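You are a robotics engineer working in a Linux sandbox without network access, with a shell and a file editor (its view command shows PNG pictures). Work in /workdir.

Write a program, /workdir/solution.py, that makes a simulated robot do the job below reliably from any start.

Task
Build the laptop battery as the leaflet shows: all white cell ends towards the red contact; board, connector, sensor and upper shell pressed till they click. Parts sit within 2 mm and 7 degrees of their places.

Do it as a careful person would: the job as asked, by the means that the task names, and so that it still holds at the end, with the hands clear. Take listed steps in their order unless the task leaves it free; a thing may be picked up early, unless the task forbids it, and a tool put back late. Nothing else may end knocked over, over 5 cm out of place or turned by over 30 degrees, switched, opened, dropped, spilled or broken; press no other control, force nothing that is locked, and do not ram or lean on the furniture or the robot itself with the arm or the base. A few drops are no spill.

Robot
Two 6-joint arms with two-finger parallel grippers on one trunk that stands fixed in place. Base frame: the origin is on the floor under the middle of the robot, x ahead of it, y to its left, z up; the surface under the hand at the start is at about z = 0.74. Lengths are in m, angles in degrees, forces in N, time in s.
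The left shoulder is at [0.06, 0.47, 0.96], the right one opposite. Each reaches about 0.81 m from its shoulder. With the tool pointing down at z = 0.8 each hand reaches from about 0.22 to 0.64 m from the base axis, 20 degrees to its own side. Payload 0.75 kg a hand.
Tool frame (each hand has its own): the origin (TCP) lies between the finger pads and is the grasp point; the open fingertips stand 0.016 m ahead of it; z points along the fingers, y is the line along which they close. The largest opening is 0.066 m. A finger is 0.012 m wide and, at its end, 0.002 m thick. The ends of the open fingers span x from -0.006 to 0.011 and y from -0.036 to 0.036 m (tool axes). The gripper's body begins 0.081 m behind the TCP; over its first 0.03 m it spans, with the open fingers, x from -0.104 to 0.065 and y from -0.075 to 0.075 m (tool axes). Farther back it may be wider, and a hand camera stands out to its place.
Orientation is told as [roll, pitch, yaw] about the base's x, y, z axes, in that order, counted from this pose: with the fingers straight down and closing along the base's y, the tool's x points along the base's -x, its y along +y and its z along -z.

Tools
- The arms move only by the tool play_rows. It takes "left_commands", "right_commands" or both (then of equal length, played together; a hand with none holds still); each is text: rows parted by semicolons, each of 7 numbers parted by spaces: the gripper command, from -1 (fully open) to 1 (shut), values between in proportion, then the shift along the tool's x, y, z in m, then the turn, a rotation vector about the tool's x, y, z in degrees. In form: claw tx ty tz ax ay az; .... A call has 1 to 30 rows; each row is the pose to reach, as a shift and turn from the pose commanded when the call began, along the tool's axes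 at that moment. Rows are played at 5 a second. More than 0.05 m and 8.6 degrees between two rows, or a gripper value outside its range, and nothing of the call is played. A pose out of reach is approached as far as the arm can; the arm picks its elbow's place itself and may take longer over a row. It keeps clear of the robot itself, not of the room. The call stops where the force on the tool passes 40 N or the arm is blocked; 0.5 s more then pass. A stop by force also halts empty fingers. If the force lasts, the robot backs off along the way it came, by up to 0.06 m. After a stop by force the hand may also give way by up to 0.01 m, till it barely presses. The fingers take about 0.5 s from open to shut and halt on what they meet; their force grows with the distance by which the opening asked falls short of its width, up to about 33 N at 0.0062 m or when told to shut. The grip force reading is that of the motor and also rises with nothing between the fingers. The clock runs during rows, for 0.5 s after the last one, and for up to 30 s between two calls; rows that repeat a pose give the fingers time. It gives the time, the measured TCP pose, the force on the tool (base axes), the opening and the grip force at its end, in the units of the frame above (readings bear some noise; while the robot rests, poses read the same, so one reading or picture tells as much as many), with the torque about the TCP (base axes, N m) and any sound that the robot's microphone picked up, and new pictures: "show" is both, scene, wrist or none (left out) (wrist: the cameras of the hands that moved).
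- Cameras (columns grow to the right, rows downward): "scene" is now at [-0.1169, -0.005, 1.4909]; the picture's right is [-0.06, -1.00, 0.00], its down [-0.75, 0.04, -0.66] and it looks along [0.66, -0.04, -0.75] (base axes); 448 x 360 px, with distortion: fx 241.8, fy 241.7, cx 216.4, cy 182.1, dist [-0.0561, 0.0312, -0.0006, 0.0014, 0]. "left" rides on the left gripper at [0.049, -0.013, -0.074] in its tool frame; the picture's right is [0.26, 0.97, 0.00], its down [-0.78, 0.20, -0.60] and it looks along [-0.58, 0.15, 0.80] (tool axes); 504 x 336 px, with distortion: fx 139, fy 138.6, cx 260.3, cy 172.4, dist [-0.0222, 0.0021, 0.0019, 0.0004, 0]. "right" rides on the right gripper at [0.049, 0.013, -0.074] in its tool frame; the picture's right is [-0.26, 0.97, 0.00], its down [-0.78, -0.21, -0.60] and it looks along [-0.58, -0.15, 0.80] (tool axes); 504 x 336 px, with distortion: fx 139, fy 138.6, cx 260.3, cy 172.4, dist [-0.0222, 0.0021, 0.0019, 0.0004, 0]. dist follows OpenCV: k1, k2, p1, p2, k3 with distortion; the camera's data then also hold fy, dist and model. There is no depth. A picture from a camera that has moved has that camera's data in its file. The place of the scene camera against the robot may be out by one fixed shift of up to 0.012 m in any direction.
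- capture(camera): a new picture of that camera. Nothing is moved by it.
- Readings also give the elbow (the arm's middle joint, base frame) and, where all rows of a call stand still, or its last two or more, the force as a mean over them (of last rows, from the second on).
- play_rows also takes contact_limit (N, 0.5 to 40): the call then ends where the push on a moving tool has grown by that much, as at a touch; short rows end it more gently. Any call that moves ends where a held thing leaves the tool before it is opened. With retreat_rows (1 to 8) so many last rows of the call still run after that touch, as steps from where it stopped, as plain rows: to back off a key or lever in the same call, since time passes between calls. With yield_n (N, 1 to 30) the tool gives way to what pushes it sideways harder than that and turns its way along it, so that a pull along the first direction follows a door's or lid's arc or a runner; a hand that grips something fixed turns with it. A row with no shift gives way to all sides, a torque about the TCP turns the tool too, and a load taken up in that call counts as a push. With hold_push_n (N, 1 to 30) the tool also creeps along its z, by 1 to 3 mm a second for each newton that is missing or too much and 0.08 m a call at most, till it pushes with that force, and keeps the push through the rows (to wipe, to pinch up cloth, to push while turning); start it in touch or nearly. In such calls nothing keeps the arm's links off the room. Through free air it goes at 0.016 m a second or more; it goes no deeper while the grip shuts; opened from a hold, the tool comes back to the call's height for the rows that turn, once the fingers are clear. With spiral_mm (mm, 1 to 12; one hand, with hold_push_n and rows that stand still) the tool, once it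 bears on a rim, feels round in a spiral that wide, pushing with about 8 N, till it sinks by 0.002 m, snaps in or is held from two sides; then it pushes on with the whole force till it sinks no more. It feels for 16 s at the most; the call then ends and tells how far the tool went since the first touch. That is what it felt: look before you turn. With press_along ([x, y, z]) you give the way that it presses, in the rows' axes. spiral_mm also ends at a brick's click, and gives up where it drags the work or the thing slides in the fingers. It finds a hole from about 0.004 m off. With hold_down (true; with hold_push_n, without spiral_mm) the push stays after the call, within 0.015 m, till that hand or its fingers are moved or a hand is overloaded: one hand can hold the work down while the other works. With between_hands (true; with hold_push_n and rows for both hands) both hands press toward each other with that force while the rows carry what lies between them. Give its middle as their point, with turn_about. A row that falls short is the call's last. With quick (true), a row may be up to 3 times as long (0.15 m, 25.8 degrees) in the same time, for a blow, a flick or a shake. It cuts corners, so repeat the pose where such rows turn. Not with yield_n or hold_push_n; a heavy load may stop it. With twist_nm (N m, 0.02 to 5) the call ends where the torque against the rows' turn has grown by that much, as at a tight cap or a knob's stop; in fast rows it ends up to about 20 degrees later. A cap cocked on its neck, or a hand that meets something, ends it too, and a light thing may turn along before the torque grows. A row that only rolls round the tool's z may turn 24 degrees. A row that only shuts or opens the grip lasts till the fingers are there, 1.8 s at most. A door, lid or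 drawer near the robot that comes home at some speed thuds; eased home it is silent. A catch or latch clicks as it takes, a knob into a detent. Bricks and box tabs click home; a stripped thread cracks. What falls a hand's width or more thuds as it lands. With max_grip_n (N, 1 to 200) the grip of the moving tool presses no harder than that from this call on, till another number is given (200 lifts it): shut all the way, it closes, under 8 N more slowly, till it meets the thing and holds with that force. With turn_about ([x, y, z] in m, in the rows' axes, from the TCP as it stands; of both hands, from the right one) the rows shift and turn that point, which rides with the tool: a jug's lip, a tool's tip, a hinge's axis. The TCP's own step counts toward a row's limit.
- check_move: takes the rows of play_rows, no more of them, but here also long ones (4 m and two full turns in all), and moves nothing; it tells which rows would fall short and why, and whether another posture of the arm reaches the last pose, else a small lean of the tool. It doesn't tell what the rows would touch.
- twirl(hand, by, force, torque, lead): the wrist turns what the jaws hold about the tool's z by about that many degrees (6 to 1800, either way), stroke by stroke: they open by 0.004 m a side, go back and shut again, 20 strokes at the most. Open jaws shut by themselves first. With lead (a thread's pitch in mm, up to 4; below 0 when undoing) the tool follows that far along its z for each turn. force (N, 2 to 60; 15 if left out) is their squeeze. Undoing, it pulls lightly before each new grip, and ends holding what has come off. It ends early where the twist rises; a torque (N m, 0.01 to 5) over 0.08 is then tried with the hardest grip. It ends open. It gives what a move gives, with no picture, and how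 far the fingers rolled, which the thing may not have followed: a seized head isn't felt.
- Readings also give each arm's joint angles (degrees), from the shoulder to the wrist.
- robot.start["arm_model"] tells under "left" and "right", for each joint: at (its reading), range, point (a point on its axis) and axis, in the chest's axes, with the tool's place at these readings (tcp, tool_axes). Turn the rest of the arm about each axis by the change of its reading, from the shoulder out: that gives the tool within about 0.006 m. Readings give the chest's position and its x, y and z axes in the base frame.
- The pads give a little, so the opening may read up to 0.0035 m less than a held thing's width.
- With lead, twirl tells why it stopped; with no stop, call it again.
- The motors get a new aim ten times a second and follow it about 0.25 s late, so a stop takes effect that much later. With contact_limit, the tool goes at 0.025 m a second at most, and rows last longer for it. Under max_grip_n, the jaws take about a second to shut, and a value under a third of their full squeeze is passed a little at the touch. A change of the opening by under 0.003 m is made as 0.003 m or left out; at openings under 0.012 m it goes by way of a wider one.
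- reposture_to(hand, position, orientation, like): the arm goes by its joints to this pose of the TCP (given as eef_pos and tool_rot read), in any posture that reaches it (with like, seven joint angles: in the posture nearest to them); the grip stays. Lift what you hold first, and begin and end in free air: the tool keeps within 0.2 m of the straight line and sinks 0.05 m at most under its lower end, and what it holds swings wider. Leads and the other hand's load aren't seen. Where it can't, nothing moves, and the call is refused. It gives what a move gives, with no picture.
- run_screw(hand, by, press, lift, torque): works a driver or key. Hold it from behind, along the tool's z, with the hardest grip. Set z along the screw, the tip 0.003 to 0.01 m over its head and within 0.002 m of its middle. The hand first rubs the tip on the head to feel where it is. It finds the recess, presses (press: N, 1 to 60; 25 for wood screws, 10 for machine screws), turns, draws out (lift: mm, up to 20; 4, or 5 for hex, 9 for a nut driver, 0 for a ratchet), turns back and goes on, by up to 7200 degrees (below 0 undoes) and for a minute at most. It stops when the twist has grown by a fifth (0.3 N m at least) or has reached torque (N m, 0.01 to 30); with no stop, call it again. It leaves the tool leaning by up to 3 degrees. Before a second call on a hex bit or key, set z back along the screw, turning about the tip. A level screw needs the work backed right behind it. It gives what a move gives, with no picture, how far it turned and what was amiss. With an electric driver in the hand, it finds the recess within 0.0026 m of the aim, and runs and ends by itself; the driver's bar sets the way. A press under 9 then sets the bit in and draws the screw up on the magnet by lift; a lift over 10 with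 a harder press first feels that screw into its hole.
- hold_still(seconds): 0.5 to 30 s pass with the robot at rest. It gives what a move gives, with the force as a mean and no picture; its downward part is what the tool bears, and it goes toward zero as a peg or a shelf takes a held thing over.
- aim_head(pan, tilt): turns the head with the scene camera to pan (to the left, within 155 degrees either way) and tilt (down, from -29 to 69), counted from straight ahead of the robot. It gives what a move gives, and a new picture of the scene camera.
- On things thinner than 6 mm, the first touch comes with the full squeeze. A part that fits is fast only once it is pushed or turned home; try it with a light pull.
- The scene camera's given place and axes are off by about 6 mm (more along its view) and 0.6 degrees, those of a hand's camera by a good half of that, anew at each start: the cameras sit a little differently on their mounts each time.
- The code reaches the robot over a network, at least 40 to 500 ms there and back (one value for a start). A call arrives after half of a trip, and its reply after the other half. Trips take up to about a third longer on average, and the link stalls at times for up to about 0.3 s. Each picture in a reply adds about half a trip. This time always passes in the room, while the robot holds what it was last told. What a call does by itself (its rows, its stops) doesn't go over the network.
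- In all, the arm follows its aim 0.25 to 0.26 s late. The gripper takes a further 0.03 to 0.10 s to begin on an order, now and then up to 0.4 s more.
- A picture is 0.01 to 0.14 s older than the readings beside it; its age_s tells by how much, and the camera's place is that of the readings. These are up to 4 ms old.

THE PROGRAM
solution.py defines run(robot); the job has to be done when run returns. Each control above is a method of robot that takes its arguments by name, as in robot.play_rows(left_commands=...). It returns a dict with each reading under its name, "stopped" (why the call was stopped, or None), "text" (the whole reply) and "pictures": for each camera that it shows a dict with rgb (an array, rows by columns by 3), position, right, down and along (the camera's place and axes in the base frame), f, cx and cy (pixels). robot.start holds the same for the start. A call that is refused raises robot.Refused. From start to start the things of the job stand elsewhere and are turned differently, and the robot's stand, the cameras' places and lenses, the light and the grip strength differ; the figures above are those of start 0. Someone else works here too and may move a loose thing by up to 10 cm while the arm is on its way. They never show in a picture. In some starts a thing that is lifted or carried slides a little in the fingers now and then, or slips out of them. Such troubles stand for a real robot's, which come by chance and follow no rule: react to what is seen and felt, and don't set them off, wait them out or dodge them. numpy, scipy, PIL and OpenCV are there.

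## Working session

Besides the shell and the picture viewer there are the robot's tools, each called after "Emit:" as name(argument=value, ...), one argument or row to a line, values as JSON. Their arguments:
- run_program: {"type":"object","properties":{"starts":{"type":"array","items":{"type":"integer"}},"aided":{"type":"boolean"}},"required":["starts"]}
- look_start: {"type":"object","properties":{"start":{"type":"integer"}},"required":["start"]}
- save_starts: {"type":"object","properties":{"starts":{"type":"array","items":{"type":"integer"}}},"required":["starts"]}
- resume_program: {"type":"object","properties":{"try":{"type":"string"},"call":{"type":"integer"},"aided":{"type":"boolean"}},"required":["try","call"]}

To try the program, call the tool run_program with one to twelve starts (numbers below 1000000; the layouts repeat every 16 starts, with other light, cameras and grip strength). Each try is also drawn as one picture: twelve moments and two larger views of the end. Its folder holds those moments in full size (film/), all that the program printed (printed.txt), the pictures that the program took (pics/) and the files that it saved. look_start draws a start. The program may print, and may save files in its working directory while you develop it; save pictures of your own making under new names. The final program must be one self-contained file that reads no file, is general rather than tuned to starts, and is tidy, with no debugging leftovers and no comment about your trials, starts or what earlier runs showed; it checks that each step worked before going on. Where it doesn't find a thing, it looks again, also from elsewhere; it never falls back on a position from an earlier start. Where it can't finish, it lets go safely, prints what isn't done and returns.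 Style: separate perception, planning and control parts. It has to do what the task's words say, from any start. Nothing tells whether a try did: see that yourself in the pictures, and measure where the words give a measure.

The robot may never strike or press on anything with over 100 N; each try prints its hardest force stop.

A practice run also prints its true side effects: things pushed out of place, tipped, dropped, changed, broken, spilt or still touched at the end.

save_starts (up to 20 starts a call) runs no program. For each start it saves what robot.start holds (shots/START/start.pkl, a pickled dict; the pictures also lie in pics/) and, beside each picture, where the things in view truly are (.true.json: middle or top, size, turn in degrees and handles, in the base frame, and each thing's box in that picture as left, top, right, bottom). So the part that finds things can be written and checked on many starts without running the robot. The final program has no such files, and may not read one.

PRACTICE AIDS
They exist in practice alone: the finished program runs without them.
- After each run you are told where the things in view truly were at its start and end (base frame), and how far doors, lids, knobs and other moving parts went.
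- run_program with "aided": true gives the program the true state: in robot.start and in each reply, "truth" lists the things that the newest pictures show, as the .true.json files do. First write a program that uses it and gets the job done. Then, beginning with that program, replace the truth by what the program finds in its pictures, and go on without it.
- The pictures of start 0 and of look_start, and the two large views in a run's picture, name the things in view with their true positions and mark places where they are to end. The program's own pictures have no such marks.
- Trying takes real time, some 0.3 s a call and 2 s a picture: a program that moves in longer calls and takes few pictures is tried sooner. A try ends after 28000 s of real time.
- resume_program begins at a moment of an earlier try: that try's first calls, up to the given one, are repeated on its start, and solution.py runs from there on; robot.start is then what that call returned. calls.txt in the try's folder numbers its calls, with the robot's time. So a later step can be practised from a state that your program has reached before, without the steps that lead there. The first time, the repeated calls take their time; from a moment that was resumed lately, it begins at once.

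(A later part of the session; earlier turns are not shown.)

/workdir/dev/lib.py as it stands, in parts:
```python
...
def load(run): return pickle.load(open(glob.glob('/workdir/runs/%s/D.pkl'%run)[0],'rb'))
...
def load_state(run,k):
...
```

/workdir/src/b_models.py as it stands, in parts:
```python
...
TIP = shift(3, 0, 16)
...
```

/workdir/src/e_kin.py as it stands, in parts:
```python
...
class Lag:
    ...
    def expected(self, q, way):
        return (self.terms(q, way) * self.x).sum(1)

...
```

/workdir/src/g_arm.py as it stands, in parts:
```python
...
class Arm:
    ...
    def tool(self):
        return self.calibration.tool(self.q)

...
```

```bash
cd /workdir && cat dev/t_c.py; cat src/e_kin.py; python3 - <<'E'
import pickle, numpy as np
np.set_printoptions(suppress=True,linewidth=220,precision=1)
C=pickle.load(open('/workdir/runs/027_start179/calls.pkl','rb'))
for c in C:
    if 714<c[5]<750 or 800<c[5]<840: print('%.0f'%c[5],c[0][0],'cmd',c[1],'lag',c[1]-c[2],c[3].astype(int),'F',c[6][:3])
E
```

```text
from lib import *
import pickle,sys
C=pickle.load(open('/workdir/runs/%s/calls.pkl'%sys.argv[1],'rb'))
B,arms,pl=load_state(sys.argv[1],int(sys.argv[4]))
for side,cmd,q,way,free,t,f,gap,op in C:
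    if float(sys.argv[2])<=t<=float(sys.argv[3]):
        a=arms[side!='left']; T=a.calibration.tool(q)
        print(side,'%.1f'%t,'tip',(T@TIP)[:3,3].round(1),'cmd-q',(cmd-q).round(1),'way',way,'F',f.round(1),'gap %.1f'%gap)
# ======================================================================================
# Kinematics, and where the tool truly is
# ======================================================================================

class Chain:
    """Kinematics of one arm. The joints are waist, shoulder, elbow, forearm roll, wrist
    pitch and wrist roll; all functions take stacks of postures or poses."""

    UPPER, FORE, HAND = np.array([59.5, 0.0, 300.0]), 300.0, 200.0
    LOW = np.array([-170, -100, 24, -170, 10, -171])
    HIGH = np.array([170, 69.3, 148, 170, 122, 171])
    WEIGHT = np.array([1, 2, 1, 1, 1, 1])
    STIFFNESS = np.array([0.75, 4.6, 4.0, 0.18, 0.65, 0.18])  # N m for each degree

    def __init__(self, shoulder):
        self.shoulder = np.asarray(shoulder, float)

    @staticmethod
    def spin(axis, angles):
        c, s = np.cos(np.radians(angles)), np.sin(np.radians(angles))
        i, j = (axis + 1) % 3, (axis + 2) % 3
        R = np.zeros(np.shape(angles) + (3, 3))
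        R[..., axis, axis], R[..., i, i], R[..., j, j], R[..., j, i], R[..., i, j] = 1, c, c, s, -s
        return R

    def forward(self, q):
        q = np.moveaxis(np.asarray(q, float), -1, 0)
        waist = self.spin(2, q[0])
        fore = waist @ self.spin(1, q[1] + q[2])
        R = fore @ self.spin(2, q[3]) @ self.spin(1, q[4]) @ self.spin(2, q[5])
        T = np.zeros(R.shape[:-2] + (4, 4))
        T[..., :3, :3], T[..., 3, 3] = R, 1
        T[..., :3, 3] = (self.shoulder + waist @ self.spin(1, q[1]) @ self.UPPER
                         + self.FORE * fore[..., 2] + self.HAND * R[..., 2])
        return T

    def inverse(self, T):
        """Postures for tool poses. A pose beyond the reach gives an elbow below its range."""
        R = T[..., :3, :3]
        x, y, z = np.moveaxis(T[..., :3, 3] - self.HAND * R[..., 2] - self.shoulder, -1, 0)
        upper, offset = np.linalg.norm(self.UPPER), np.arctan2(self.UPPER[0], self.UPPER[2])
        cos = ((x * x + y * y + z * z - upper ** 2 - self.FORE ** 2) / (2 * upper * self.FORE)).clip(-1, 1)
        bend = np.arccos(cos)
        lift = np.arctan2(np.hypot(x, y), z) - np.arctan2(self.FORE * np.sin(bend), upper + self.FORE * cos)
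        waist, shoulder, elbow = np.degrees([np.arctan2(y, x), lift - offset, bend + offset])
        M = np.swapaxes(self.spin(2, waist) @ self.spin(1, shoulder + elbow), -1, -2) @ R
        wrist = np.degrees([np.arctan2(M[..., 1, 2], M[..., 0, 2]), np.arccos(M[..., 2, 2].clip(-1, 1)),
                            np.arctan2(M[..., 2, 1], -M[..., 2, 0])])
        return np.stack([waist, shoulder, elbow, *wrist], -1)

    def give(self, q, force):
        """How far the joints give way when the fingertips push with a force."""
        tips = (self.forward(q + 0.01 * np.r_[np.zeros((1, 6)), np.eye(6)]) @ TIP)[:, :3, 3]
        return (tips[1:] - tips[0]) / np.radians(0.01) / 1000 @ force / self.STIFFNESS

    def margin(self, q):
        """Degrees that are left to the nearest joint limit; those of the shoulder count double."""
        return (np.minimum(q - self.LOW, self.HIGH - q) * self.WEIGHT).min(-1)

    def limited(self, q):
        return np.clip(q, self.LOW - 3 / self.WEIGHT, self.HIGH + 2 / self.WEIGHT ** 2)


class Calibration:
    """A Kalman filter for how the true tool pose differs from the read one: joint offsets, a
    shift of the shoulder and of the tool, sag, and a rest that holds only near one posture."""

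    LASTING = np.array([1.4, 0.4, 0.5, 3.0, 2.5, 2.5, 10.0, 10.0, 3.0, 1.0, 0.7, 1.0, 0.4, 0.4, 0.5])
    LOCAL = np.array([0.7, 0.7, 0.7, 0.3, 0.3, 0.3])

    def __init__(self, chain):
        self.chain, self.q = chain, np.zeros(6)
        self.x = np.zeros(21)
        self.P = np.diag(np.r_[self.LASTING, self.LOCAL] ** 2)

    @staticmethod
    def offsets(q, x):
        upper, fore, hand = np.sin(np.radians([q[..., 1], q[..., 1] + q[..., 2], q[..., 1] + q[..., 2] + q[..., 4]]))
        load = np.stack([0 * fore, 0.6 * (upper + fore) - 1, fore - 1, 0 * fore, hand, 0 * fore], -1)
        return x[:6] + load * x[[12, 12, 13, 13, 14, 14]]

    def tool(self, q, x=None):
        """The true tool pose at these joint readings."""
        x = self.x if x is None else x
        return shift(x[6:9]) @ self.chain.forward(q + self.offsets(q, x)) @ shift(x[9:12]) @ from_vector(x[15:])

    def posture(self, T):
        """The joint readings at which the tool truly has that pose."""
        x = self.x
        q = self.chain.inverse(shift(-x[6:9]) @ T @ inv(shift(x[9:12]) @ from_vector(x[15:])))
        return q - self.offsets(q - self.offsets(q, x), x)

    def margin(self, T):
        return self.chain.margin(self.posture(T))

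    def move_to(self, q):
        keep = np.r_[np.ones(15), np.full(6, np.exp(-np.linalg.norm((q - self.q) / [20, 20, 30, 60, 60, 90])))]
        self.q, self.x = q, self.x * keep
        self.P = self.P * np.outer(keep, keep) + np.diag(np.r_[np.zeros(15), self.LOCAL ** 2] * (1 - keep ** 2))

    def jacobian(self):
        back = inv(self.tool(self.q))
        return np.array([to_vector(back @ self.tool(self.q, self.x + 0.01 * e)) for e in np.eye(21)]).T * 100

    def doubt(self):
        """A matrix that turns six unit normal numbers into an error of the tool pose."""
        J = self.jacobian()
        return np.linalg.cholesky(J @ self.P @ J.T + np.eye(6) * 0.02 ** 2)

    def learn(self, found, covariance):
        """Take in what a picture told about those six numbers."""
        gain = self.P @ self.jacobian().T @ np.linalg.inv(self.doubt()).T
        self.x = self.x + gain @ found
        self.P = self.P - gain @ (np.eye(6) - covariance) @ gain.T


class Lag:
    """A Kalman filter for how far each joint rests from its command: it sags under the arm's
    weight, and friction holds it back against the way that it last went."""

    USUAL = np.array([[0, 0, 0.08, 0], [0, -1.0, 0.15, 0.85], [0, -0.4, 0.2, 0.2],
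                      [0, 0, 0.12, 0], [0, -0.1, 0.23, 0], [0, 0, 0.14, 0]])
    DOUBT = np.array([[0.1, 0, 0.1, 0], [0.2, 0.7, 0.1, 0.3], [0.2, 0.4, 0.1, 0.15],
                      [0.1, 0, 0.1, 0], [0.2, 0.3, 0.1, 0], [0.1, 0, 0.1, 0]])

    def __init__(self):
        self.x, self.P = self.USUAL.copy(), self.DOUBT[:, None] ** 2 * np.eye(4)

    @staticmethod
    def terms(q, way):
        upper, fore, hand = np.sin(np.radians([q[1] + 11, q[1] + q[2], q[1] + q[2] + q[4]]))
        load = np.array([0, 0.7 * upper + 0.3 * fore, fore, 0, hand, 0])
        return np.c_[np.ones(6), load, way, way * load]

    def expected(self, q, way):
        return (self.terms(q, way) * self.x).sum(1)

    def learn(self, q, way, lag, travelled):
        self.P = self.P + np.diag([1, 0, 0.05, 0]) * (0.07 ** 2 + 0.1 ** 2 * min(travelled / 20, 1))
        terms = self.terms(q, way)
        spread = np.einsum("jab,jb->ja", self.P, terms)
        gain = spread / ((spread * terms).sum(1, keepdims=True) + 0.15 ** 2)
        self.x = self.x + gain * np.clip(lag - self.expected(q, way), -1, 1)[:, None]
        self.P = self.P - gain[:, :, None] * spread[:, None]
717 l cmd [-47.4  62.4  36.7  -5.4  72.9  45.8] lag [-0.1 -1.2  0.6  0.2 -0.7  0.1] [-1  1 -1  1  1 -1] F [-15.4  15.6   1.4]
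719 l cmd [-47.5  63.5  35.1  -4.7  73.9  46.2] lag [-0.2 -1.2  0.8  0.1 -0.6  0.4] [-1  1 -1  1  1  1] F [-14.3  15.8   1.9]
721 l cmd [-47.5  64.   36.2  -4.8  72.4  46.3] lag [-0.2 -0.7  1.   0.  -0.7  0.2] [-1  1  1  1 -1  1] F [  9.8 -10.4  10.3]
722 l cmd [-47.3  62.6  35.9  -4.9  72.5  46.3] lag [ 0.  -2.2  0.8 -0.2 -0.5  0.3] [0 0 0 0 0 0] F [ 11.1 -12.7  -1.3]
724 l cmd [-47.4  61.2  35.5  -4.8  72.9  46.2] lag [-0.  -2.7  0.1 -0.1 -0.1  0.1] [ 0 -1 -1  0  1  0] F [ 14.3 -15.7  -4.8]
725 l cmd [-44.1  53.1  53.5 -14.6  58.1  54.5] lag [ 0.2 -2.9  0.5 -0.2 -0.3  0.1] [ 1 -1  1 -1 -1  1] F [ 16.5 -16.1  -5.2]
728 l cmd [-44.6  55.9  51.7 -13.2  59.3  53.2] lag [ 0.1 -0.9  0.1 -0.2 -0.3  0.4] [-1  1 -1  1  1 -1] F [-11.7  11.7   2.4]
729 l cmd [-44.2  55.9  51.6 -13.7  59.3  53.7] lag [ 0.3 -1.   0.3 -0.5 -0.5  0.6] [ 1  1 -1 -1  1  1] F [-3.8  2.9  2.2]
730 l cmd [-44.2  53.9  52.  -13.8  59.1  53.8] lag [ 0.2 -2.8  0.4 -0.4 -0.4  0.3] [ 1 -1  1 -1 -1  1] F [ 15.  -16.   -5.8]
732 l cmd [-44.2  56.9  52.1 -13.9  58.   54.1] lag [ 0.1 -0.5  0.2 -0.3 -0.6 -0.1] [ 1  1  1 -1 -1  1] F [-6.   7.4  7. ]
733 l cmd [-43.7  54.5  53.1 -13.2  57.8  54.4] lag [ 0.6 -2.6  0.4  0.3 -0.3  0.1] [ 1 -1  1  1 -1  1] F [ 14.4 -16.1  -6.1]
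735 l cmd [-45.9  62.   40.3  -6.3  68.8  48. ] lag [ 0.4 -0.3 -0.3  0.1  0.2  0.1] [-1  1 -1  1  1 -1] F [-11.9  13.1   5.4]
736 l cmd [-43.3  54.5  53.3 -13.1  57.8  54.5] lag [ 1.1 -2.  -0.1 -0.2  0.2  0.4] [ 1 -1  1 -1 -1  1] F [ 15.1 -17.8  -5.2]
738 l cmd [-45.6  62.   40.7  -5.9  68.8  48.1] lag [ 0.3  0.2 -0.3  0.5 -0.1  0. ] [-1  1 -1  1  1 -1] F [-13.4  13.2   8.5]
739 l cmd [-45.8  59.9  41.3  -6.7  68.5  48.4] lag [ 0.2 -2.1  0.6 -0.2 -0.8  0.3] [0 0 0 0 0 0] F [-3.   3.4 -3.3]
741 l cmd [-45.6  58.8  40.8  -6.4  69.1  48.4] lag [ 0.1 -3.2  1.   0.  -0.9  0. ] [ 1 -1 -1  1  1  1] F [ 5.9 -5.5 -5.9]
743 l cmd [-47.5  64.2  33.2  -4.4  75.4  45.5] lag [-0.  -0.6 -0.5 -0.   0.1  0. ] [-1  1 -1  1  1 -1] F [-14.6  16.5   2. ]
746 l cmd [-47.7  66.4  29.3  -3.5  78.   45. ] lag [-0.1 -0.8 -0.1  0.2 -0.2 -0.1] [-1  1 -1  1  1 -1] F [-14.7  16.4   2.1]
747 l cmd [-47.8  66.9  30.4  -3.5  76.6  45. ] lag [-0.2 -0.7  1.   0.2 -0.7 -0.1] [-1  1  1  1 -1 -1] F [-12.6  15.1   8.1]
749 l cmd [-47.8  67.2  30.6  -3.2  77.5  45. ] lag [-0.1 -0.7  2.   0.1 -0.6  0.2] [-1  1  1  1  1 -1] F [-9.3 11.4  7.8]
750 l cmd [-47.8  67.6  30.8  -3.   77.4  45.3] lag [-0.  -0.5  2.5  0.2 -1.   0.4] [-1  1  1  1 -1  1] F [-8.4  8.9 11.5]
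801 l cmd [-48.5  69.8  21.   -1.1  83.6  43.7] lag [-0.2 -0.6 -0.4  0.3  0.  -0.1] [-1  1 -1  1  1 -1] F [1.5 0.2 1.4]
802 l cmd [-48.6  69.8  21.   -1.1  83.8  43.5] lag [-0.3 -0.7 -1.   0.3  0.6 -0.2] [-1  1 -1  1  1 -1] F [ 6.2 -6.4  0.8]
804 l cmd [-48.6  69.8  21.   -1.   84.1  43.4] lag [-0.2 -0.4 -1.6  0.1  1.2 -0.1] [-1  1 -1  1  1 -1] F [ 5.4 -6.4 -0.1]
805 l cmd [-48.6  69.8  21.   -1.5  84.5  43.4] lag [-0.1 -0.6 -1.2 -0.4  0.5  0.2] [-1  1 -1 -1  1 -1] F [-9.4 10.8  0.2]
807 l cmd [-48.6  69.8  21.   -1.6  82.9  43.9] lag [-0.  -0.9 -1.1 -0.2  0.5  0.1] [-1  1 -1 -1 -1  1] F [ 7.1 -7.7 -0.6]
808 l cmd [-48.3  69.8  21.   -1.1  84.1  43.6] lag [ 0.3 -0.5 -2.5 -0.   1.5  0.1] [ 1  1 -1  1  1 -1] F [ 0.3 -0.1 -1.7]
810 l cmd [-48.3  69.8  21.   -1.5  84.1  43.9] lag [ 0.1 -0.6 -1.5 -0.1  0.7  0.3] [ 1  1 -1 -1  1  1] F [ 7.5 -7.8 -0.5]
811 l cmd [-48.5  68.7  22.1  -1.5  83.6  43.8] lag [-0.  -1.7  0.1 -0.1 -0.2  0.2] [0 0 0 0 0 0] F [-5.4  6.9 -1.6]
812 l cmd [-48.5  67.4  21.   -1.6  84.9  43.8] lag [ 0.  -3.5  2.7 -0.1 -1.4  0.3] [ 0 -1 -1  0  1  0] F [ 3.4 -4.1 -3.6]
814 l cmd [-45.4  56.   46.7  -9.8  64.   50.3] lag [ 0.3 -3.1  1.  -0.5 -0.6  0.5] [ 1 -1  1 -1 -1  1] F [ 17.2 -16.7  -5.4]
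816 l cmd [-45.2  58.9  44.8 -10.1  65.3  50.5] lag [ 0.3 -1.   0.1 -0.2 -0.2  0.4] [ 1  1 -1 -1  1  1] F [-13.9  13.9   2.8]
818 l cmd [-45.2  56.6  46.3  -9.6  64.5  50.5] lag [ 0.3 -3.4  1.6 -0.3 -1.1  0.3] [ 1 -1  1  1 -1  1] F [ 6.7 -8.  -5.6]
819 l cmd [-45.2  56.4  46.6 -10.1  64.2  50.1] lag [ 0.3 -3.1  1.  -0.4 -0.5  0.3] [ 1 -1  1 -1 -1 -1] F [ 17.4 -19.5  -5.3]
821 l cmd [-45.2  59.6  46.7 -10.2  63.3  50.8] lag [ 0.2 -0.5  1.7 -0.2 -1.5  0.6] [ 1  1  1 -1 -1  1] F [-13.4  13.   11.6]
822 l cmd [-45.3  58.1  45.6 -10.3  64.4  50.5] lag [ 0.2 -2.   1.1 -0.5 -1.   0.5] [0 0 0 0 0 0] F [-8.8  9.1 -0.7]
824 l cmd [-45.   56.7  44.3  -9.7  65.6  50.1] lag [ 0.2 -2.6  0.1 -0.1  0.   0. ] [ 1 -1 -1  1  1 -1] F [ 15.8 -15.   -5.7]
826 l cmd [-48.4  69.8  21.   -1.7  88.9  43.7] lag [-0.1  0.2 -2.3  0.2  1.6 -0. ] [-1  1 -1  1  1 -1] F [-2.2  3.3  1.2]
829 l cmd [-48.6  69.8  21.   -1.1  90.2  43.4] lag [-0.1 -0.1 -1.6 -0.2  1.2  0.1] [-1  1 -1  1  1 -1] F [-5.4  6.2  1.5]
830 l cmd [-48.6  69.8  21.   -1.6  90.5  43.4] lag [-0.1 -0.6 -0.8 -0.2  0.5 -0.1] [-1  1 -1 -1  1 -1] F [ 6.7 -7.   3.5]
831 l cmd [-48.6  69.8  21.   -1.2  89.5  43.3] lag [-0.  -1.1  0.6  0.1 -0.6 -0.1] [-1  1 -1  1 -1 -1] F [-3.7  3.7  1.9]
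832 l cmd [-48.2  69.8  21.   -1.2  89.2  43.2] lag [ 0.5  0.1 -2.3  0.1  1.4 -0.2] [ 1  1 -1  1 -1 -1] F [ 11.7 -14.3   4.1]
835 l cmd [-48.1  69.8  21.   -1.2  88.8  43.2] lag [ 0.3 -0.7 -0.  -0.2 -0.4  0.2] [ 1  1 -1  1 -1 -1] F [-11.9  11.8   1.7]
837 l cmd [-48.5  69.8  21.   -1.4  90.2  43.5] lag [-0.2  0.7 -3.3 -0.3  2.  -0. ] [-1  1 -1 -1  1  1] F [-7.4  8.7  1.3]
838 l cmd [-48.5  69.8  21.   -1.4  90.2  43.2] lag [-0.1 -1.   0.2 -0.2 -0.2 -0.1] [-1  1 -1 -1  1 -1] F [ 4.5 -4.5  2.3]
839 l cmd [-48.2  69.2  21.   -1.3  90.9  43.4] lag [ 0.1 -1.7  0.7 -0.  -0.5  0. ] [0 0 0 0 0 0] F [ 4.8 -5.5 -0.5]
```

```bash
cd /workdir && grep -v "fit .* shell\|truth\|pins\|window\|creep" runs/027_start203/log.txt | grep -E "STEP|TROUBLE|STOPPED|SOUND|review|CAME|MEND|inspect|pull" | cut -c1-170 | head -70;  sed -n '/STEP 5/,/STEP 6/p' runs/027_start203/log.txt | grep -v "pins\|window\|creep\|lying\|offered" | cut -c1-150 | awk 'NR<=90'
```

```text
[33 108] === STEP 0 minus contact cpu 47
[73 217] review minus contact [0.1 0.0 1.1 0.1 0.0 1.1] True
[73 217] === STEP 1 bridge contact cpu 59
[117 307] review bridge contact [0.5 0.0 1.1 0.6 0.0 1.2] True
[117 307] === STEP 2 bridge contact cpu 69
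[190 446] review bridge contact [0.2 -0.2 0.9 0.2 -0.2 0.9] True
[190 446] === STEP 3 plus contact cpu 79
[222 505] review plus contact [0.1 -0.0 0.8 0.1 -0.0 0.7] True
[222 505] === STEP 4 control board cpu 83
[278 609] review control board [0.5 0.0 2.9 0.3 0.0 2.8] True
[289 628] SOUND ['heard: snap']
[292 632] === STEP 5 connector cpu 96
[396 815] review connector [0.3 0.4 6.0 -0.1 0.4 5.6] True
[411 843] review connector [0.8 1.1 4.2 0.2 1.1 3.8] True
[423 862] review connector [0.3 35.2 3.4 0.9 -32.8 3.8] True
[499 1012] SOUND ['heard: snap']
[503 1019] === STEP 6 heat sensor cpu 130
[530 1066] SOUND ['heard: thud']
[530 1066] STOPPED stopped in row 15 (right hand): the held thing left the tool; the commanded pose is now the measured one
[530 1066] TROUBLE the right arm was stopped
[672 1327] STOPPED stopped in row 2 (right hand): the force on the tool passed its limit at 40 N (the readings are from after the stop); the commanded pose is now the mea
[672 1327] TROUBLE the right arm was stopped
[722 1439] TROUBLE the fingers do not get to the heat sensor
[732 1457] TROUBLE the heat sensor is not where it was seen
[783 1605] pull right [538.8 -34.4 769.4] [0.4 0.2 -0.9] [-84.6 -24.2 -0.0]
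[789 1618] pull right [536.9 -37.6 769.7] [0.4 0.2 -0.9] [-86.9 -13.7 -0.0]
[802 1645] pulled [-25.4 -8.6 -40.8]
[806 1651] TROUBLE the heat sensor is not where it was seen
[292 632] === STEP 5 connector cpu 96
[292 632] plan connector 5.9 (left,False) (right,True) [422.5 170.0 743.0]
[295 647] plan connector 6.3 (left,False) (right,True) [423.0 168.0 744.3]
[301 660] at the grasp left [-1.7 -0.3 -0.9]
[303 663] gap 22.8 of 24.0
[304 665]  fit 150 held connector agr 0.37 len 207 [-0.5 0.1 -0.2 0.7 1.7 -0.1] share 0.43 [0.0 -17.7]
[304 665]    truth held err [-0.5 0.2 -0.6] tool [-0.1 0.5 0.6] start off 1.0 tilt 91 
[304 665] plan connector 5.7 (left,False) (right,True) [423.5 168.2 767.4]
[305 668]  fit 151 held connector agr 0.40 len 210 [0.0 -0.0 -0.2 0.4 0.9 -0.1] share 0.83 [0.0 -17.7]
[305 668]    truth held err [1.5 -0.4 -0.4] tool [-1.2 -0.9 0.5] start off 1.7 tilt 67 
[316 689] at the grasp right [-1.1 -0.0 -1.7]
[317 691] gap 5.3 of 6.0
[321 699]  fit 154 held connector agr 0.19 len 155 [0.0 -0.0 -0.1 0.0 -0.5 -0.2] share 0.52 [0.0 -40.3]
[321 699]    truth held err [-1.5 1.6 -1.0] tool [-1.5 0.0 1.9] start off 2.5 tilt 66 
[321 699] plan connector 3.2 (right,False) [384.5 -26.4 834.0]
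[327 709]  fit 155 shell right agr 0.34 len 2156 [-0.3 0.8 0.4 -0.0 -0.8 0.3]
[327 709]  fit 156 held connector agr 0.30 len 160 [0.3 -0.2 -0.5 -0.4 1.5 -0.3] share 0.61 [0.0 -52.3]
[327 709]    truth held err [0.5 0.1 -1.7] tool [-1.0 0.5 1.4] start off 2.8 tilt 12 
[328 712]  fit 157 shell right agr 0.47 len 2574 [0.4 0.1 0.3 0.7 -0.3 0.1]
[328 712]  fit 158 held connector agr 0.33 len 158 [-0.2 0.0 -0.1 -0.5 0.3 0.0] share 0.60 [0.0]
[328 712]    truth held err [0.9 0.4 -2.5] tool [-0.9 0.9 2.4] start off 2.7 tilt 1 
[330 716] felt toe 6.7 heel 6.8 back -1.6 across -1.9 error -2.3
[333 720]  fit 159 shell right agr 0.38 len 2704 [-0.0 0.1 -0.0 -0.2 -0.3 0.4]
[333 720]  fit 160 held connector agr 0.32 len 157 [0.1 -0.0 -0.1 0.3 0.3 -0.1] share 0.65 [0.0]
[333 720]    truth held err [0.3 0.5 -1.8] tool [-0.7 0.3 1.7] start off 2.1 tilt 10 
[337 726] hover toe 12.1 heel 18.1 back 4.4 across 0.1
[338 728] dip toe 8.9 heel 15.3 back 3.9 across -0.2 wanted 2.2
[340 731]  fit 161 shell right agr 0.37 len 2527 [0.1 0.1 -0.0 -0.1 -0.0 -0.2]
[341 734]  fit 162 shell right agr 0.46 len 2564 [0.7 -0.0 0.7 0.6 -0.1 -0.1]
[341 734]  fit 163 held connector agr 0.34 len 158 [0.0 0.0 0.0 -0.2 0.4 0.1] share 0.55 [0.0]
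[341 734]    truth held err [0.7 0.9 -2.3] tool [-0.3 0.7 2.4] start off 2.6 tilt 1 
[345 740] levelling 5 toe 8.9 heel 8.6 back -2.1 across -4.2
[346 741] levelling 8 toe 9.0 heel 8.1 back -4.0 across -4.6
[346 741] felt toe 9.0 heel 8.1 back -4.0 across -4.6 error -0.5
[349 746]  fit 164 shell right agr 0.36 len 2560 [-0.1 0.1 -0.3 -0.2 -0.3 0.3]
[349 746]  fit 165 held connector agr 0.32 len 158 [0.3 -0.0 -0.2 0.2 1.0 0.0] share 0.62 [0.0]
[349 746]    truth held err [-0.1 0.5 -2.4] tool [-1.1 -0.1 2.2] start off 2.9 tilt 12 
[353 751] hover toe 12.1 heel 17.8 back 2.2 across -0.2
[354 753] dip toe 9.9 heel 16.0 back 3.8 across 1.7 wanted 2.2
[356 756]  fit 166 shell right agr 0.43 len 2673 [-0.3 -0.5 -0.3 0.0 -0.2 0.7]
[357 759]  fit 167 shell right agr 0.50 len 2556 [-0.6 -0.9 0.1 0.2 -0.6 0.5]
[357 759]  fit 168 held connector agr 0.34 len 160 [-0.0 0.0 0.0 -0.1 0.2 0.1] share 0.54 [0.0]
[357 759]    truth held err [-0.7 -0.5 -1.6] tool [-1.2 -0.7 1.2] start off 1.9 tilt 1 
[360 764] levelling 5 toe 9.7 heel 9.5 back -2.4 across -2.5
[361 765] levelling 8 toe 9.6 heel 8.9 back -4.6 across -3.5
[361 765] felt toe 9.6 heel 8.9 back -4.6 across -3.5 error 0.2
[364 770]  fit 169 shell right agr 0.40 len 2733 [0.7 1.0 0.4 -0.3 0.2 -0.1]
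[364 770]  fit 170 held connector agr 0.31 len 162 [0.1 0.0 -0.0 -0.4 0.7 -0.2] share 0.69 [0.0]
[364 770]    truth held err [0.2 1.1 -2.2] tool [-0.4 0.2 2.4] start off 2.7 tilt 11 
[365 772] hover toe 12.8 heel 18.8 back 3.0 across 0.2
[366 774] dip toe 2.9 heel 8.9 back 3.8 across -0.2 wanted 2.2
[367 775] slide toe 3.2 heel 9.0 back 0.6 across 1.2
[368 776] heel toe 5.0 heel 6.7 back -0.2 across 1.3
[369 778] slide toe 4.1 heel 9.6 back -0.4 across 1.0
[370 779] heel toe 4.6 heel 6.1 back -0.5 across 1.4
[371 781] level toe 5.4 heel 5.6 back -0.5 across 1.1
[372 782]  fit 171 shell right agr 0.41 len 2472 [-0.3 -1.4 -0.1 -0.0 -0.2 -0.2]
[372 782]  fit 172 held connector agr 0.34 len 130 [0.0 0.0 -0.3 0.4 1.9 -0.1] share 0.58 [0.0]
[372 782]    truth held err [-0.2 -0.3 -2.0] tool [-1.2 -0.2 1.7] start off 2.7 tilt 3 
[372 782] down toe 4.0 heel 5.0 back 0.1 across 0.5
[372 782] rise 0.0 along 11.8
[378 792] regripped gap 5.3 [-1.4 -0.6 -6.8]
[379 793] press 6 reads 13 [-3.1 -1.1 -1.2]
[380 794] press 8 reads 22 [-3.2 -1.3 -1.4]
[381 795] press 10 reads 14 [-4.2 -1.3 -0.9]
[382 797] press 12 reads 23 [-4.8 -1.7 -1.5]
[383 798] press 14 reads 11 [-4.9 -1.7 -1.3]
[384 799] press 16 reads 8 [-5.8 -1.9 -1.0]
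[385 800] press 18 reads 7 [-6.1 -2.1 -1.0]
[385 800] rise 0.0 along -1.3
[386 801] press 6 reads 9 [0.3 -0.6 -0.3]
[387 802] press 8 reads 21 [0.9 -1.1 -0.9]
[388 804] press 10 reads 22 [0.9 -1.2 -0.8]
[389 805] press 12 reads 10 [0.4 -1.2 -0.9]
[390 806] press 14 reads 11 [0.1 -1.4 -1.0]
[391 807] press 16 reads 15 [-0.1 -1.5 -1.1]
[392 808] press 18 reads 9 [-0.4 -1.7 -1.0]
[396 815]  fit 173 shell right agr 0.37 len 3080 [0.8 0.9 1.0 -0.0 -0.5 -0.2]
[396 815] review connector [0.3 0.4 6.0 -0.1 0.4 5.6] True
[399 826]  fit 175 shell left agr 0.40 len 4664 [0.4 0.4 -0.1 -0.1 -1.9 -0.4]
[404 834] press 6 reads 19 [-2.3 -0.4 -0.8]
[405 835] press 8 reads 21 [-3.1 -0.2 -1.0]
[406 836] press 10 reads 21 [-3.3 -0.1 -1.1]
[407 838] press 12 reads 17 [-6.6 0.1 -2.0]
[408 839] press 14 reads 19 [-6.8 0.3 -2.1]
[411 843]  fit 177 shell left agr 0.39 len 4791 [0.4 1.1 0.3 -0.1 -1.5 -0.0]
[411 843] review connector [0.8 1.1 4.2 0.2 1.1 3.8] True
[412 846]  fit 179 shell left agr 0.41 len 4699 [0.6 -0.0 0.3 -0.1 -0.3 -0.4]
[416 852] press 6 reads 14 [-1.8 -0.1 -0.7]
[417 854] press 8 reads 15 [-2.4 -0.0 -0.8]
```

```bash
cd /workdir && sed -n '/^\[416 852/,$p' runs/027_start203/log.txt | grep -v "pins\|window\|creep\|offered" | grep -v "truth held\|fit .* shell" | cut -c1-150 | awk 'NR<=175'
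```

```text
[416 852] press 6 reads 14 [-1.8 -0.1 -0.7]
[417 854] press 8 reads 15 [-2.4 -0.0 -0.8]
[418 855] press 10 reads 20 [-3.1 0.4 -0.7]
[419 856] press 12 reads 18 [-4.7 0.5 -1.3]
[420 857] press 14 reads 18 [-7.7 0.6 -2.2]
[423 862]  fit 182 lying connector agr 0.28 len 108 [0.0 0.0 1.5 -0.0 -0.6 -0.1] share 0.31 [0.0 -7.4]
[423 862]    truth lying err [1.1 -0.8 -0.4] tool [0.9 0.7 0.9] start off 2.3 tilt 16 
[423 862] review connector [0.3 35.2 3.4 0.9 -32.8 3.8] True
[423 862] plan connector 8.2 (left,False) (right,True) [520.1 1.2 757.6]
[426 876]  fit 183 lying connector agr 0.34 len 97 [-0.2 1.2 4.3 -1.0 0.0 -0.2] share 0.23 [0.0 -13.2]
[426 876]    truth lying err [0.9 0.4 4.0] tool [1.8 -0.9 -3.6] start off 1.4 tilt 16 
[427 878]  fit 184 lying connector agr 0.28 len 289 [0.4 0.2 2.3 0.3 -0.6 0.1] share 0.13 [0.0 -17.4]
[427 878]    truth lying err [1.3 0.5 6.3] tool [2.8 -1.3 -5.7] start off 4.1 tilt 16 
[432 884] at the grasp left [-0.1 -0.9 0.6]
[433 886] gap 5.3 of 6.0
[436 892]  fit 186 held connector agr 0.17 len 127 [1.1 -0.4 1.0 -1.4 -0.7 0.0] share -0.50 [0.0 -20.9]
[436 892] plan connector 6.5 (left,False) (right,True) [521.5 0.1 796.1]
[438 900]  fit 187 held connector agr 0.20 len 98 [-0.6 -0.1 0.8 -1.9 -0.8 -0.6] share 0.34 [0.0 -21.9]
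[445 914] at the grasp right [-0.8 1.7 0.6]
[446 916] gap 5.3 of 6.0
[450 925]  fit 190 held connector agr 0.21 len 129 [-1.7 -0.4 -1.2 1.4 3.0 -1.4] share 0.64 [-8.0 0.0]
[450 925] plan connector 7.2 (right,False) (left,True) [393.4 14.3 838.9]
[451 928]  fit 191 held connector agr 0.22 len 132 [0.3 -0.1 -0.5 0.1 0.6 -0.4] share 0.63 [0.0 -18.7]
[458 942] at the grasp left [-1.1 1.0 -0.8]
[459 944] gap 5.3 of 6.0
[463 953]  fit 194 held connector agr 0.49 len 164 [-0.7 -0.2 0.0 -0.3 9.3 -0.1] share 0.76 [0.0 -18.7]
[463 953] plan connector 4.2 (left,False) [374.5 40.9 865.2]
[465 961]  fit 196 held connector agr 0.31 len 161 [0.3 -0.1 0.4 -0.2 1.3 -0.0] share 0.68 [0.0 -18.7]
[466 964]  fit 198 held connector agr 0.26 len 152 [0.2 -0.0 0.1 0.3 0.5 0.3] share 0.49 [0.0]
[468 968] felt toe 9.9 heel 9.5 back -5.4 across -2.8 error 0.7
[471 972]  fit 200 held connector agr 0.25 len 161 [-0.2 -0.0 0.0 0.0 -0.5 -0.0] share 0.53 [0.0]
[475 978] hover toe 9.1 heel 15.2 back 3.7 across -0.6
[476 980] dip toe 2.3 heel 8.1 back 2.9 across -0.3 wanted 2.2
[477 981] slide toe 3.4 heel 9.2 back 1.0 across -0.2
[478 982] heel toe 5.1 heel 6.9 back -0.1 across -0.2
[479 984] slide toe 5.4 heel 11.3 back 0.2 across 0.8
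[480 985] heel toe 5.4 heel 7.2 back -0.3 across 0.2
[481 987] heel toe 5.4 heel 7.2 back 0.2 across 0.4
[482 988] heel toe 5.5 heel 7.2 back 0.2 across 0.8
[483 990] slide toe 4.8 heel 10.3 back 0.1 across 0.8
[484 991] heel toe 5.3 heel 7.1 back -0.7 across 0.5
[485 992] heel toe 5.6 heel 7.3 back -0.6 across -0.0
[486 994] heel toe 5.5 heel 7.1 back -0.7 across 0.9
[487 995] level toe 5.7 heel 5.4 back -0.8 across 0.8
[488 997]  fit 202 held connector agr 0.22 len 114 [0.6 0.0 0.1 0.4 2.0 0.1] share 0.38 [0.0]
[488 997] down toe 3.1 heel 4.0 back 0.1 across -0.3
[488 997] rise 0.0 along 5.2
[494 1006] regripped gap 5.3 [0.3 0.5 -0.2]
[495 1007] press 6 reads 21 [-1.8 1.0 -0.6]
[496 1008] press 8 reads 15 [-2.4 1.1 -0.7]
[497 1009] press 10 reads 18 [-2.5 1.2 -0.9]
[498 1010] press 12 reads 19 [-2.5 1.4 -1.9]
[499 1012] SOUND ['heard: snap']
[499 1012] press 14 reads 25 [-2.2 4.0 -6.6]
[503 1019] === STEP 6 heat sensor cpu 130
[503 1019] plan heat sensor 9.2 (right,False) (left,False) (right,True) [355.0 -282.5 743.0]
[511 1034]  fit 204 lying heat sensor agr 0.50 len 159 [1.2 -2.3 -0.6 -3.1 1.2 36.6] share 0.83 [0.0 -45.4 -28.4 -47.5]
[511 1034]    truth lying err [0.2 -0.8 -0.6] tool [0.4 -0.7 0.6] start off 1.8 tilt 90 
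[511 1034]  fit 205 lying heat sensor agr 0.50 len 159 [1.1 -2.1 -0.3 -0.2 0.1 37.7] share 0.83 [0.0 -48.5 -26.5 -48.7]
[511 1034]    truth lying err [0.1 -0.6 -0.3] tool [0.4 -0.5 0.3] start off 1.8 tilt 90 
[511 1034] plan heat sensor 9.2 (right,False) (left,False) (right,True) [356.1 -284.6 742.7]
[518 1045]  fit 206 lying heat sensor agr 0.43 len 161 [-0.2 0.4 -1.1 -1.2 1.0 3.1] share 0.82 [0.0 -50.5 -77.8 -82.3]
[518 1045]    truth lying err [-0.0 -0.3 -1.4] tool [0.3 -0.0 1.4] start off 0.7 tilt 90 
[518 1045]  fit 207 lying heat sensor agr 0.43 len 160 [-0.2 0.2 -0.6 -0.2 0.1 3.1] share 0.82 [0.0 -51.3 -79.5 -83.5]
[518 1045]    truth lying err [-0.1 -0.5 -0.6] tool [0.5 0.0 0.6] start off 0.7 tilt 90 
[522 1050]  fit 208 lying heat sensor agr 0.43 len 351 [-0.1 0.3 -0.2 -0.6 0.6 0.1] share 0.81 [0.0 -93.6 -126.9 -124.8]
[522 1050]    truth lying err [-0.2 -0.2 -0.8] tool [0.2 0.2 0.8] start off 0.7 tilt 90 
[522 1050]  fit 209 lying heat sensor agr 0.43 len 355 [-0.1 0.2 -0.6 -0.4 0.4 0.1] share 0.81 [0.0 -93.0 -124.8 -126.5]
[522 1050]    truth lying err [-0.2 -0.2 -0.6] tool [0.2 0.2 0.7] start off 0.5 tilt 90 
[526 1056] at the grasp right [-0.8 -1.0 -3.7]
[528 1060] gap 14.9 of 16.0
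[529 1062]  fit 210 held heat sensor agr 0.38 len 154 [-0.7 -0.2 0.3 0.1 0.8 -0.1] share 0.70 [0.0 -137.4 -167.9 -180.5]
[529 1062] plan heat sensor 8.7 (right,False) (left,False) (right,True) [357.5 -283.4 766.3]
[530 1066] SOUND ['heard: thud']
[530 1066] STOPPED stopped in row 15 (right hand): the held thing left the tool; the commanded pose is now the measured one
[530 1066] TROUBLE the right arm was stopped
[547 1114] found heat sensor (1.6,330,-40,743) (1.33,330,-40,743) (0.21,315,-40,749) (-0.12,315,-40,743) (-0.77,200,-12,749)
[547 1114] plan heat sensor 6.5 (left,False) (right,True) [330.0 -40.0 743.0]
[549 1127]  fit 211 lying heat sensor agr 0.54 len 162 [0.2 -1.5 -0.0 -1.4 -0.6 -5.3] share 0.76 [0.0 -50.2 -31.9 -38.5]
[549 1127]    truth lying err [1.2 -0.5 -0.0] tool [1.3 0.1 0.0] start off 1.4 tilt 90 
[549 1127]  fit 212 lying heat sensor agr 0.54 len 161 [0.2 -1.4 0.0 -0.1 -0.1 -5.6] share 0.76 [0.0 -43.9 -31.5 -38.8]
[549 1127]    truth lying err [1.2 -0.4 0.0] tool [1.2 0.0 -0.0] start off 1.4 tilt 90 
[550 1129]  fit 213 lying heat sensor agr 0.54 len 350 [-0.2 0.0 0.1 -0.0 -0.2 -0.4] share 0.61 [0.0 -70.7 -104.2 -105.4]
[550 1129]    truth lying err [0.9 -0.4 0.1] tool [1.0 0.0 -0.1] start off 1.2 tilt 90 
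[550 1129]  fit 214 lying heat sensor agr 0.53 len 351 [-0.2 -0.0 0.1 -0.5 0.1 -0.1] share 0.61 [0.0 -73.6 -100.9 -110.5]
[550 1129]    truth lying err [0.9 -0.4 0.1] tool [1.0 0.0 -0.1] start off 1.2 tilt 90 
[555 1136] at the grasp left [-1.5 -0.7 -1.8]
[557 1140] gap 14.9 of 16.0
[558 1141]  fit 215 held heat sensor agr 0.46 len 154 [0.3 0.1 0.5 -0.6 -1.0 0.3] share 0.48 [0.0 -99.5 -144.7 -152.0]
[558 1141] plan heat sensor 8.8 (left,False) (left,False) (right,True) [332.4 -45.6 772.6]
[560 1148]  fit 216 held heat sensor agr 0.50 len 155 [0.2 0.1 0.2 0.1 -1.0 0.0] share 0.72 [0.0 -136.5 -205.0]
[566 1159]  fit 217 lying heat sensor agr 0.60 len 170 [0.1 -0.0 -0.0 -0.0 0.3 0.1] share 0.89 [0.0 -170.8]
[566 1159]    truth lying err [-0.2 -0.7 -1.3] tool [-0.7 -0.3 1.3] start off 1.5 tilt 90 
[566 1159]  fit 218 lying heat sensor agr 0.59 len 171 [-0.1 0.3 -0.3 -0.0 0.2 0.1] share 0.89 [0.0 -170.3]
[566 1159]    truth lying err [-0.3 -0.4 -0.3] tool [-0.4 -0.4 0.3] start off 0.7 tilt 90 
[566 1159] plan heat sensor 6.9 (left,False) (right,True) [400.7 172.6 742.7]
[567 1160]  fit 219 lying heat sensor agr 0.57 len 158 [-0.3 0.1 -0.0 0.3 1.3 -0.3] share 0.88 [0.0]
[567 1160]    truth lying err [-0.6 -0.3 -0.3] tool [-0.2 -0.7 0.3] start off 0.6 tilt 90 
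[567 1160]  fit 220 lying heat sensor agr 0.58 len 159 [-0.2 0.1 -0.2 0.0 0.1 0.0] share 0.88 [0.0]
[567 1160]    truth lying err [-0.5 -0.3 -0.2] tool [-0.2 -0.6 0.2] start off 0.5 tilt 90 
[568 1163]  fit 221 lying heat sensor agr 0.57 len 347 [0.1 -0.2 -0.3 -0.5 0.4 0.0] share 0.82 [0.0]
[568 1163]    truth lying err [-0.4 -0.5 -0.5] tool [-0.4 -0.5 0.5] start off 0.6 tilt 90 
[568 1163]  fit 222 lying heat sensor agr 0.57 len 348 [0.1 -0.1 -0.3 -0.3 0.2 -0.0] share 0.83 [0.0]
[568 1163]    truth lying err [-0.4 -0.4 -0.3] tool [-0.3 -0.5 0.3] start off 0.6 tilt 90 
[571 1167] at the grasp left [0.1 -0.1 -0.7]
[572 1169] gap 14.9 of 16.0
[573 1171]  fit 223 held heat sensor agr 0.51 len 167 [-1.1 0.1 0.2 0.4 -1.5 0.2] share 0.71 [0.0]
[573 1171] plan heat sensor 6.4 (left,False) (right,True) [400.2 171.9 765.2]
[575 1179]  fit 224 held heat sensor agr 0.38 len 162 [-0.6 0.0 0.9 -0.3 0.1 0.1] share 0.60 [0.0]
[585 1195] at the grasp right [-0.8 0.0 -0.7]
[586 1198] gap 5.3 of 6.0
[591 1208]  fit 227 held heat sensor agr 0.19 len 105 [-2.6 -0.1 -0.2 0.2 -0.8 -0.3] share 0.63 [0.0]
[591 1208] plan heat sensor 7.6 (right,False) (right,False) [406.7 -4.1 830.9]
[600 1222]  fit 228 held heat sensor agr 0.31 len 105 [0.1 -0.0 0.3 -0.1 0.0 0.0] share 0.58 [0.0]
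[606 1232]  fit 229 lying heat sensor agr 0.34 len 148 [0.1 0.0 -0.8 -0.5 0.0 0.4] share 0.85 [0.0]
[606 1232]    truth lying err [1.1 -0.7 -1.5] tool [-0.7 0.5 1.8] start off 1.4 tilt 0 
[606 1232]  fit 230 lying heat sensor agr 0.34 len 149 [-0.3 0.6 -0.7 -0.2 0.0 0.3] share 0.85 [0.0]
[606 1232]    truth lying err [0.8 -0.1 -0.7] tool [-0.3 0.6 0.8] start off 1.2 tilt 0 
[606 1232]  fit 231 lying heat sensor agr 0.17 len 99 [-5.3 -5.2 0.2 0.0 -0.0 -7.4] share -0.07 [0.0]
[606 1232]    truth lying err [5.1 1.9 -6.6] tool [0.4 5.2 6.8] start off 14.3 tilt 0 
[606 1232]  fit 232 lying heat sensor agr 0.18 len 164 [3.7 4.4 0.4 -0.0 0.0 -6.0] share -0.05 [0.0]
[606 1232]    truth lying err [-4.6 -4.1 -6.5] tool [1.7 -6.1 6.3] start off 13.7 tilt 0 
[606 1232] plan heat sensor 3.7 (right,False) [570.8 -268.1 748.3]
[612 1240]  fit 233 lying heat sensor agr 0.35 len 130 [0.1 -0.7 -1.2 -1.5 -0.5 0.7] share 0.86 [0.0]
[612 1240]    truth lying err [0.9 -0.8 -1.8] tool [-0.5 0.2 2.1] start off 1.0 tilt 0 
[612 1240]  fit 234 lying heat sensor agr 0.35 len 133 [-0.4 0.4 -0.4 -0.2 0.0 0.7] share 0.86 [0.0]
[612 1240]    truth lying err [0.4 0.3 -0.4] tool [0.1 0.5 0.4] start off 0.8 tilt 0 
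[612 1240]  fit 235 lying heat sensor agr 0.23 len 114 [-14.8 -11.4 0.6 -0.1 0.0 -4.8] share -0.06 [0.0]
[612 1240]    truth lying err [-4.8 -3.8 -6.2] tool [2.3 -6.1 5.8] start off 14.3 tilt 0 
[612 1240]  fit 236 lying heat sensor agr 0.18 len 142 [8.0 -2.2 2.6 -0.0 -0.1 -1.4] share 0.06 [0.0]
[612 1240]    truth lying err [-0.5 -10.0 -4.1] tool [-5.5 -6.7 6.5] start off 13.3 tilt 0 
[616 1246]  fit 237 lying heat sensor agr 0.34 len 288 [0.4 -0.6 -0.4 -0.6 0.1 -0.1] share 0.85 [0.0]
[616 1246]    truth lying err [0.7 -0.3 -0.8] tool [-0.4 0.4 1.0] start off 0.6 tilt 0 
[616 1246]  fit 238 lying heat sensor agr 0.33 len 291 [0.2 -0.3 -0.5 -0.4 0.2 -0.0] share 0.85 [0.0]
[616 1246]    truth lying err [0.6 0.0 -0.5] tool [-0.2 0.5 0.6] start off 0.5 tilt 0 
[620 1252] at the grasp right [0.3 -0.6 -0.7]
[621 1253] gap 5.3 of 6.0
[622 1255]  fit 239 held heat sensor agr 0.32 len 101 [-0.7 -0.1 -0.1 0.3 1.4 -0.2] share 0.65 [0.0]
[622 1255] plan heat sensor 3.1 (right,False) [569.6 -268.6 773.1]
[630 1269]  fit 241 held heat sensor agr 0.28 len 97 [-0.1 0.1 0.1 -0.7 0.8 0.2] share 0.70 [0.0]
[631 1272]  fit 243 held heat sensor agr 0.29 len 95 [-0.0 -0.1 0.0 0.1 -0.3 -0.1] share 0.72 [0.0]
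[635 1278] felt toe 7.7 heel 7.7 back 2.7 across -3.4 error -1.4
[638 1282]  fit 245 held heat sensor agr 0.25 len 90 [0.1 -0.1 0.0 0.4 0.3 -0.1] share 0.61 [0.0]
[639 1284] hover toe 12.4 heel 17.1 back 3.0 across -0.5
[640 1286] dip toe 4.3 heel 9.0 back 3.2 across 1.1 wanted 3.0
[641 1288] slide toe 4.1 heel 8.7 back 1.7 across 0.9
[642 1289] slide toe 4.0 heel 8.6 back 1.8 across 0.5
[643 1291] slide toe 3.9 heel 8.3 back 1.8 across 0.6
[644 1292] heel toe 3.1 heel 5.5 back 1.1 across 0.7
[645 1294] level toe 1.6 heel 1.5 back 0.3 across 0.9
[646 1295]  fit 247 held heat sensor agr 0.30 len 53 [0.0 0.0 0.1 -0.1 0.1 0.0] share 0.34 [0.0]
[646 1295] down toe 1.1 heel 1.1 back 1.1 across 0.9
[646 1295] rise 3.8 along 1.2
[652 1304] regripped gap 0.0 [-2.1 -1.7 -4.6]
[653 1305] press 6 reads 18 [0.2 -2.7 -1.7]
[654 1306] press 8 reads 18 [0.1 -2.8 -1.9]
[655 1307] press 10 reads 19 [0.0 -3.0 -2.1]
[656 1308] press 12 reads 23 [0.0 -3.0 -2.2]
[657 1310] press 14 reads 27 [-0.4 -3.1 -2.4]
[658 1311] press 16 reads 23 [-1.5 -3.2 -2.0]
[659 1312] press 18 reads 32 [-1.7 -3.2 -2.0]
[660 1313] press 20 reads 27 [-1.7 -3.3 -2.0]
[661 1314] press 22 reads 27 [-2.1 -3.5 -2.1]
[662 1315] press 24 reads 38 [-2.2 -3.6 -2.2]
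[662 1315] rise 0.0 along -1.7
[663 1316] press 6 reads 11 [-0.1 0.1 0.0]
[664 1318] press 8 reads 13 [-0.1 0.1 -0.1]
[665 1319] press 10 reads 22 [-0.1 0.1 -0.1]
[666 1320] press 12 reads 25 [-0.2 -0.0 -0.2]
[667 1321] press 14 reads 25 [-0.4 0.2 -0.1]
[668 1322] press 16 reads 30 [-1.7 -1.4 -0.5]
[669 1324] press 18 reads 28 [-1.8 -1.5 -0.3]
[670 1325] press 20 reads 28 [-2.0 -1.5 -0.3]
[671 1326] press 22 reads 30 [-2.0 -1.6 -0.4]
[672 1327] STOPPED stopped in row 2 (right hand): the force on the tool passed its limit at 40 N (the readings are from after the stop); the commanded
```

```bash
cd /workdir && cat > dev/t_cc.py <<'E'
from lib import *
import pickle,sys
C=pickle.load(open('/workdir/runs/%s/calls.pkl'%sys.argv[1],'rb'))
B,arms,pl=load_state(sys.argv[1],int(sys.argv[4]))
for side,cmd,q,way,free,t,f,gap,op in C:
    if float(sys.argv[2])<=t<=float(sys.argv[3]):
        a=arms[side!='left']; T=a.calibration.tool(q)
        print(side[0],'%.0f'%t,'tip',(T@TIP)[:3,3].round(1),'q',q[1:3].round(1),'cmd-q',(cmd-q)[1:5].round(1),'exp',a.lag.expected(q,way)[1:5].round(1),way[1:5].astype(int),'F',f[:3].round(0),'gap %.1f'%gap,'free'*free)
E
dev/py dev/t_cc.py 027_start203 781 794 5;  dev/py dev/t_cc.py 027_start203 1293 1306 6
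```

```text
Traceback (most recent call last):
  File "/workdir/dev/t_cc.py", line 8, in <module>
    print(side[0],'%.0f'%t,'tip',(T@TIP)[:3,3].round(1),'q',q[1:3].round(1),'cmd-q',(cmd-q)[1:5].round(1),'exp',a.lag.expected(q,way)[1:5].round(1),way[1:5].astype(int),'F',f[:3].round(0),'gap %.1f'%gap,'free'*free)
                                                                                                                ^^^^^
AttributeError: 'FakeArm' object has no attribute 'lag'
Traceback (most recent call last):
  File "/workdir/dev/t_cc.py", line 8, in <module>
    print(side[0],'%.0f'%t,'tip',(T@TIP)[:3,3].round(1),'q',q[1:3].round(1),'cmd-q',(cmd-q)[1:5].round(1),'exp',a.lag.expected(q,way)[1:5].round(1),way[1:5].astype(int),'F',f[:3].round(0),'gap %.1f'%gap,'free'*free)
                                                                                                                ^^^^^
AttributeError: 'FakeArm' object has no attribute 'lag'
```

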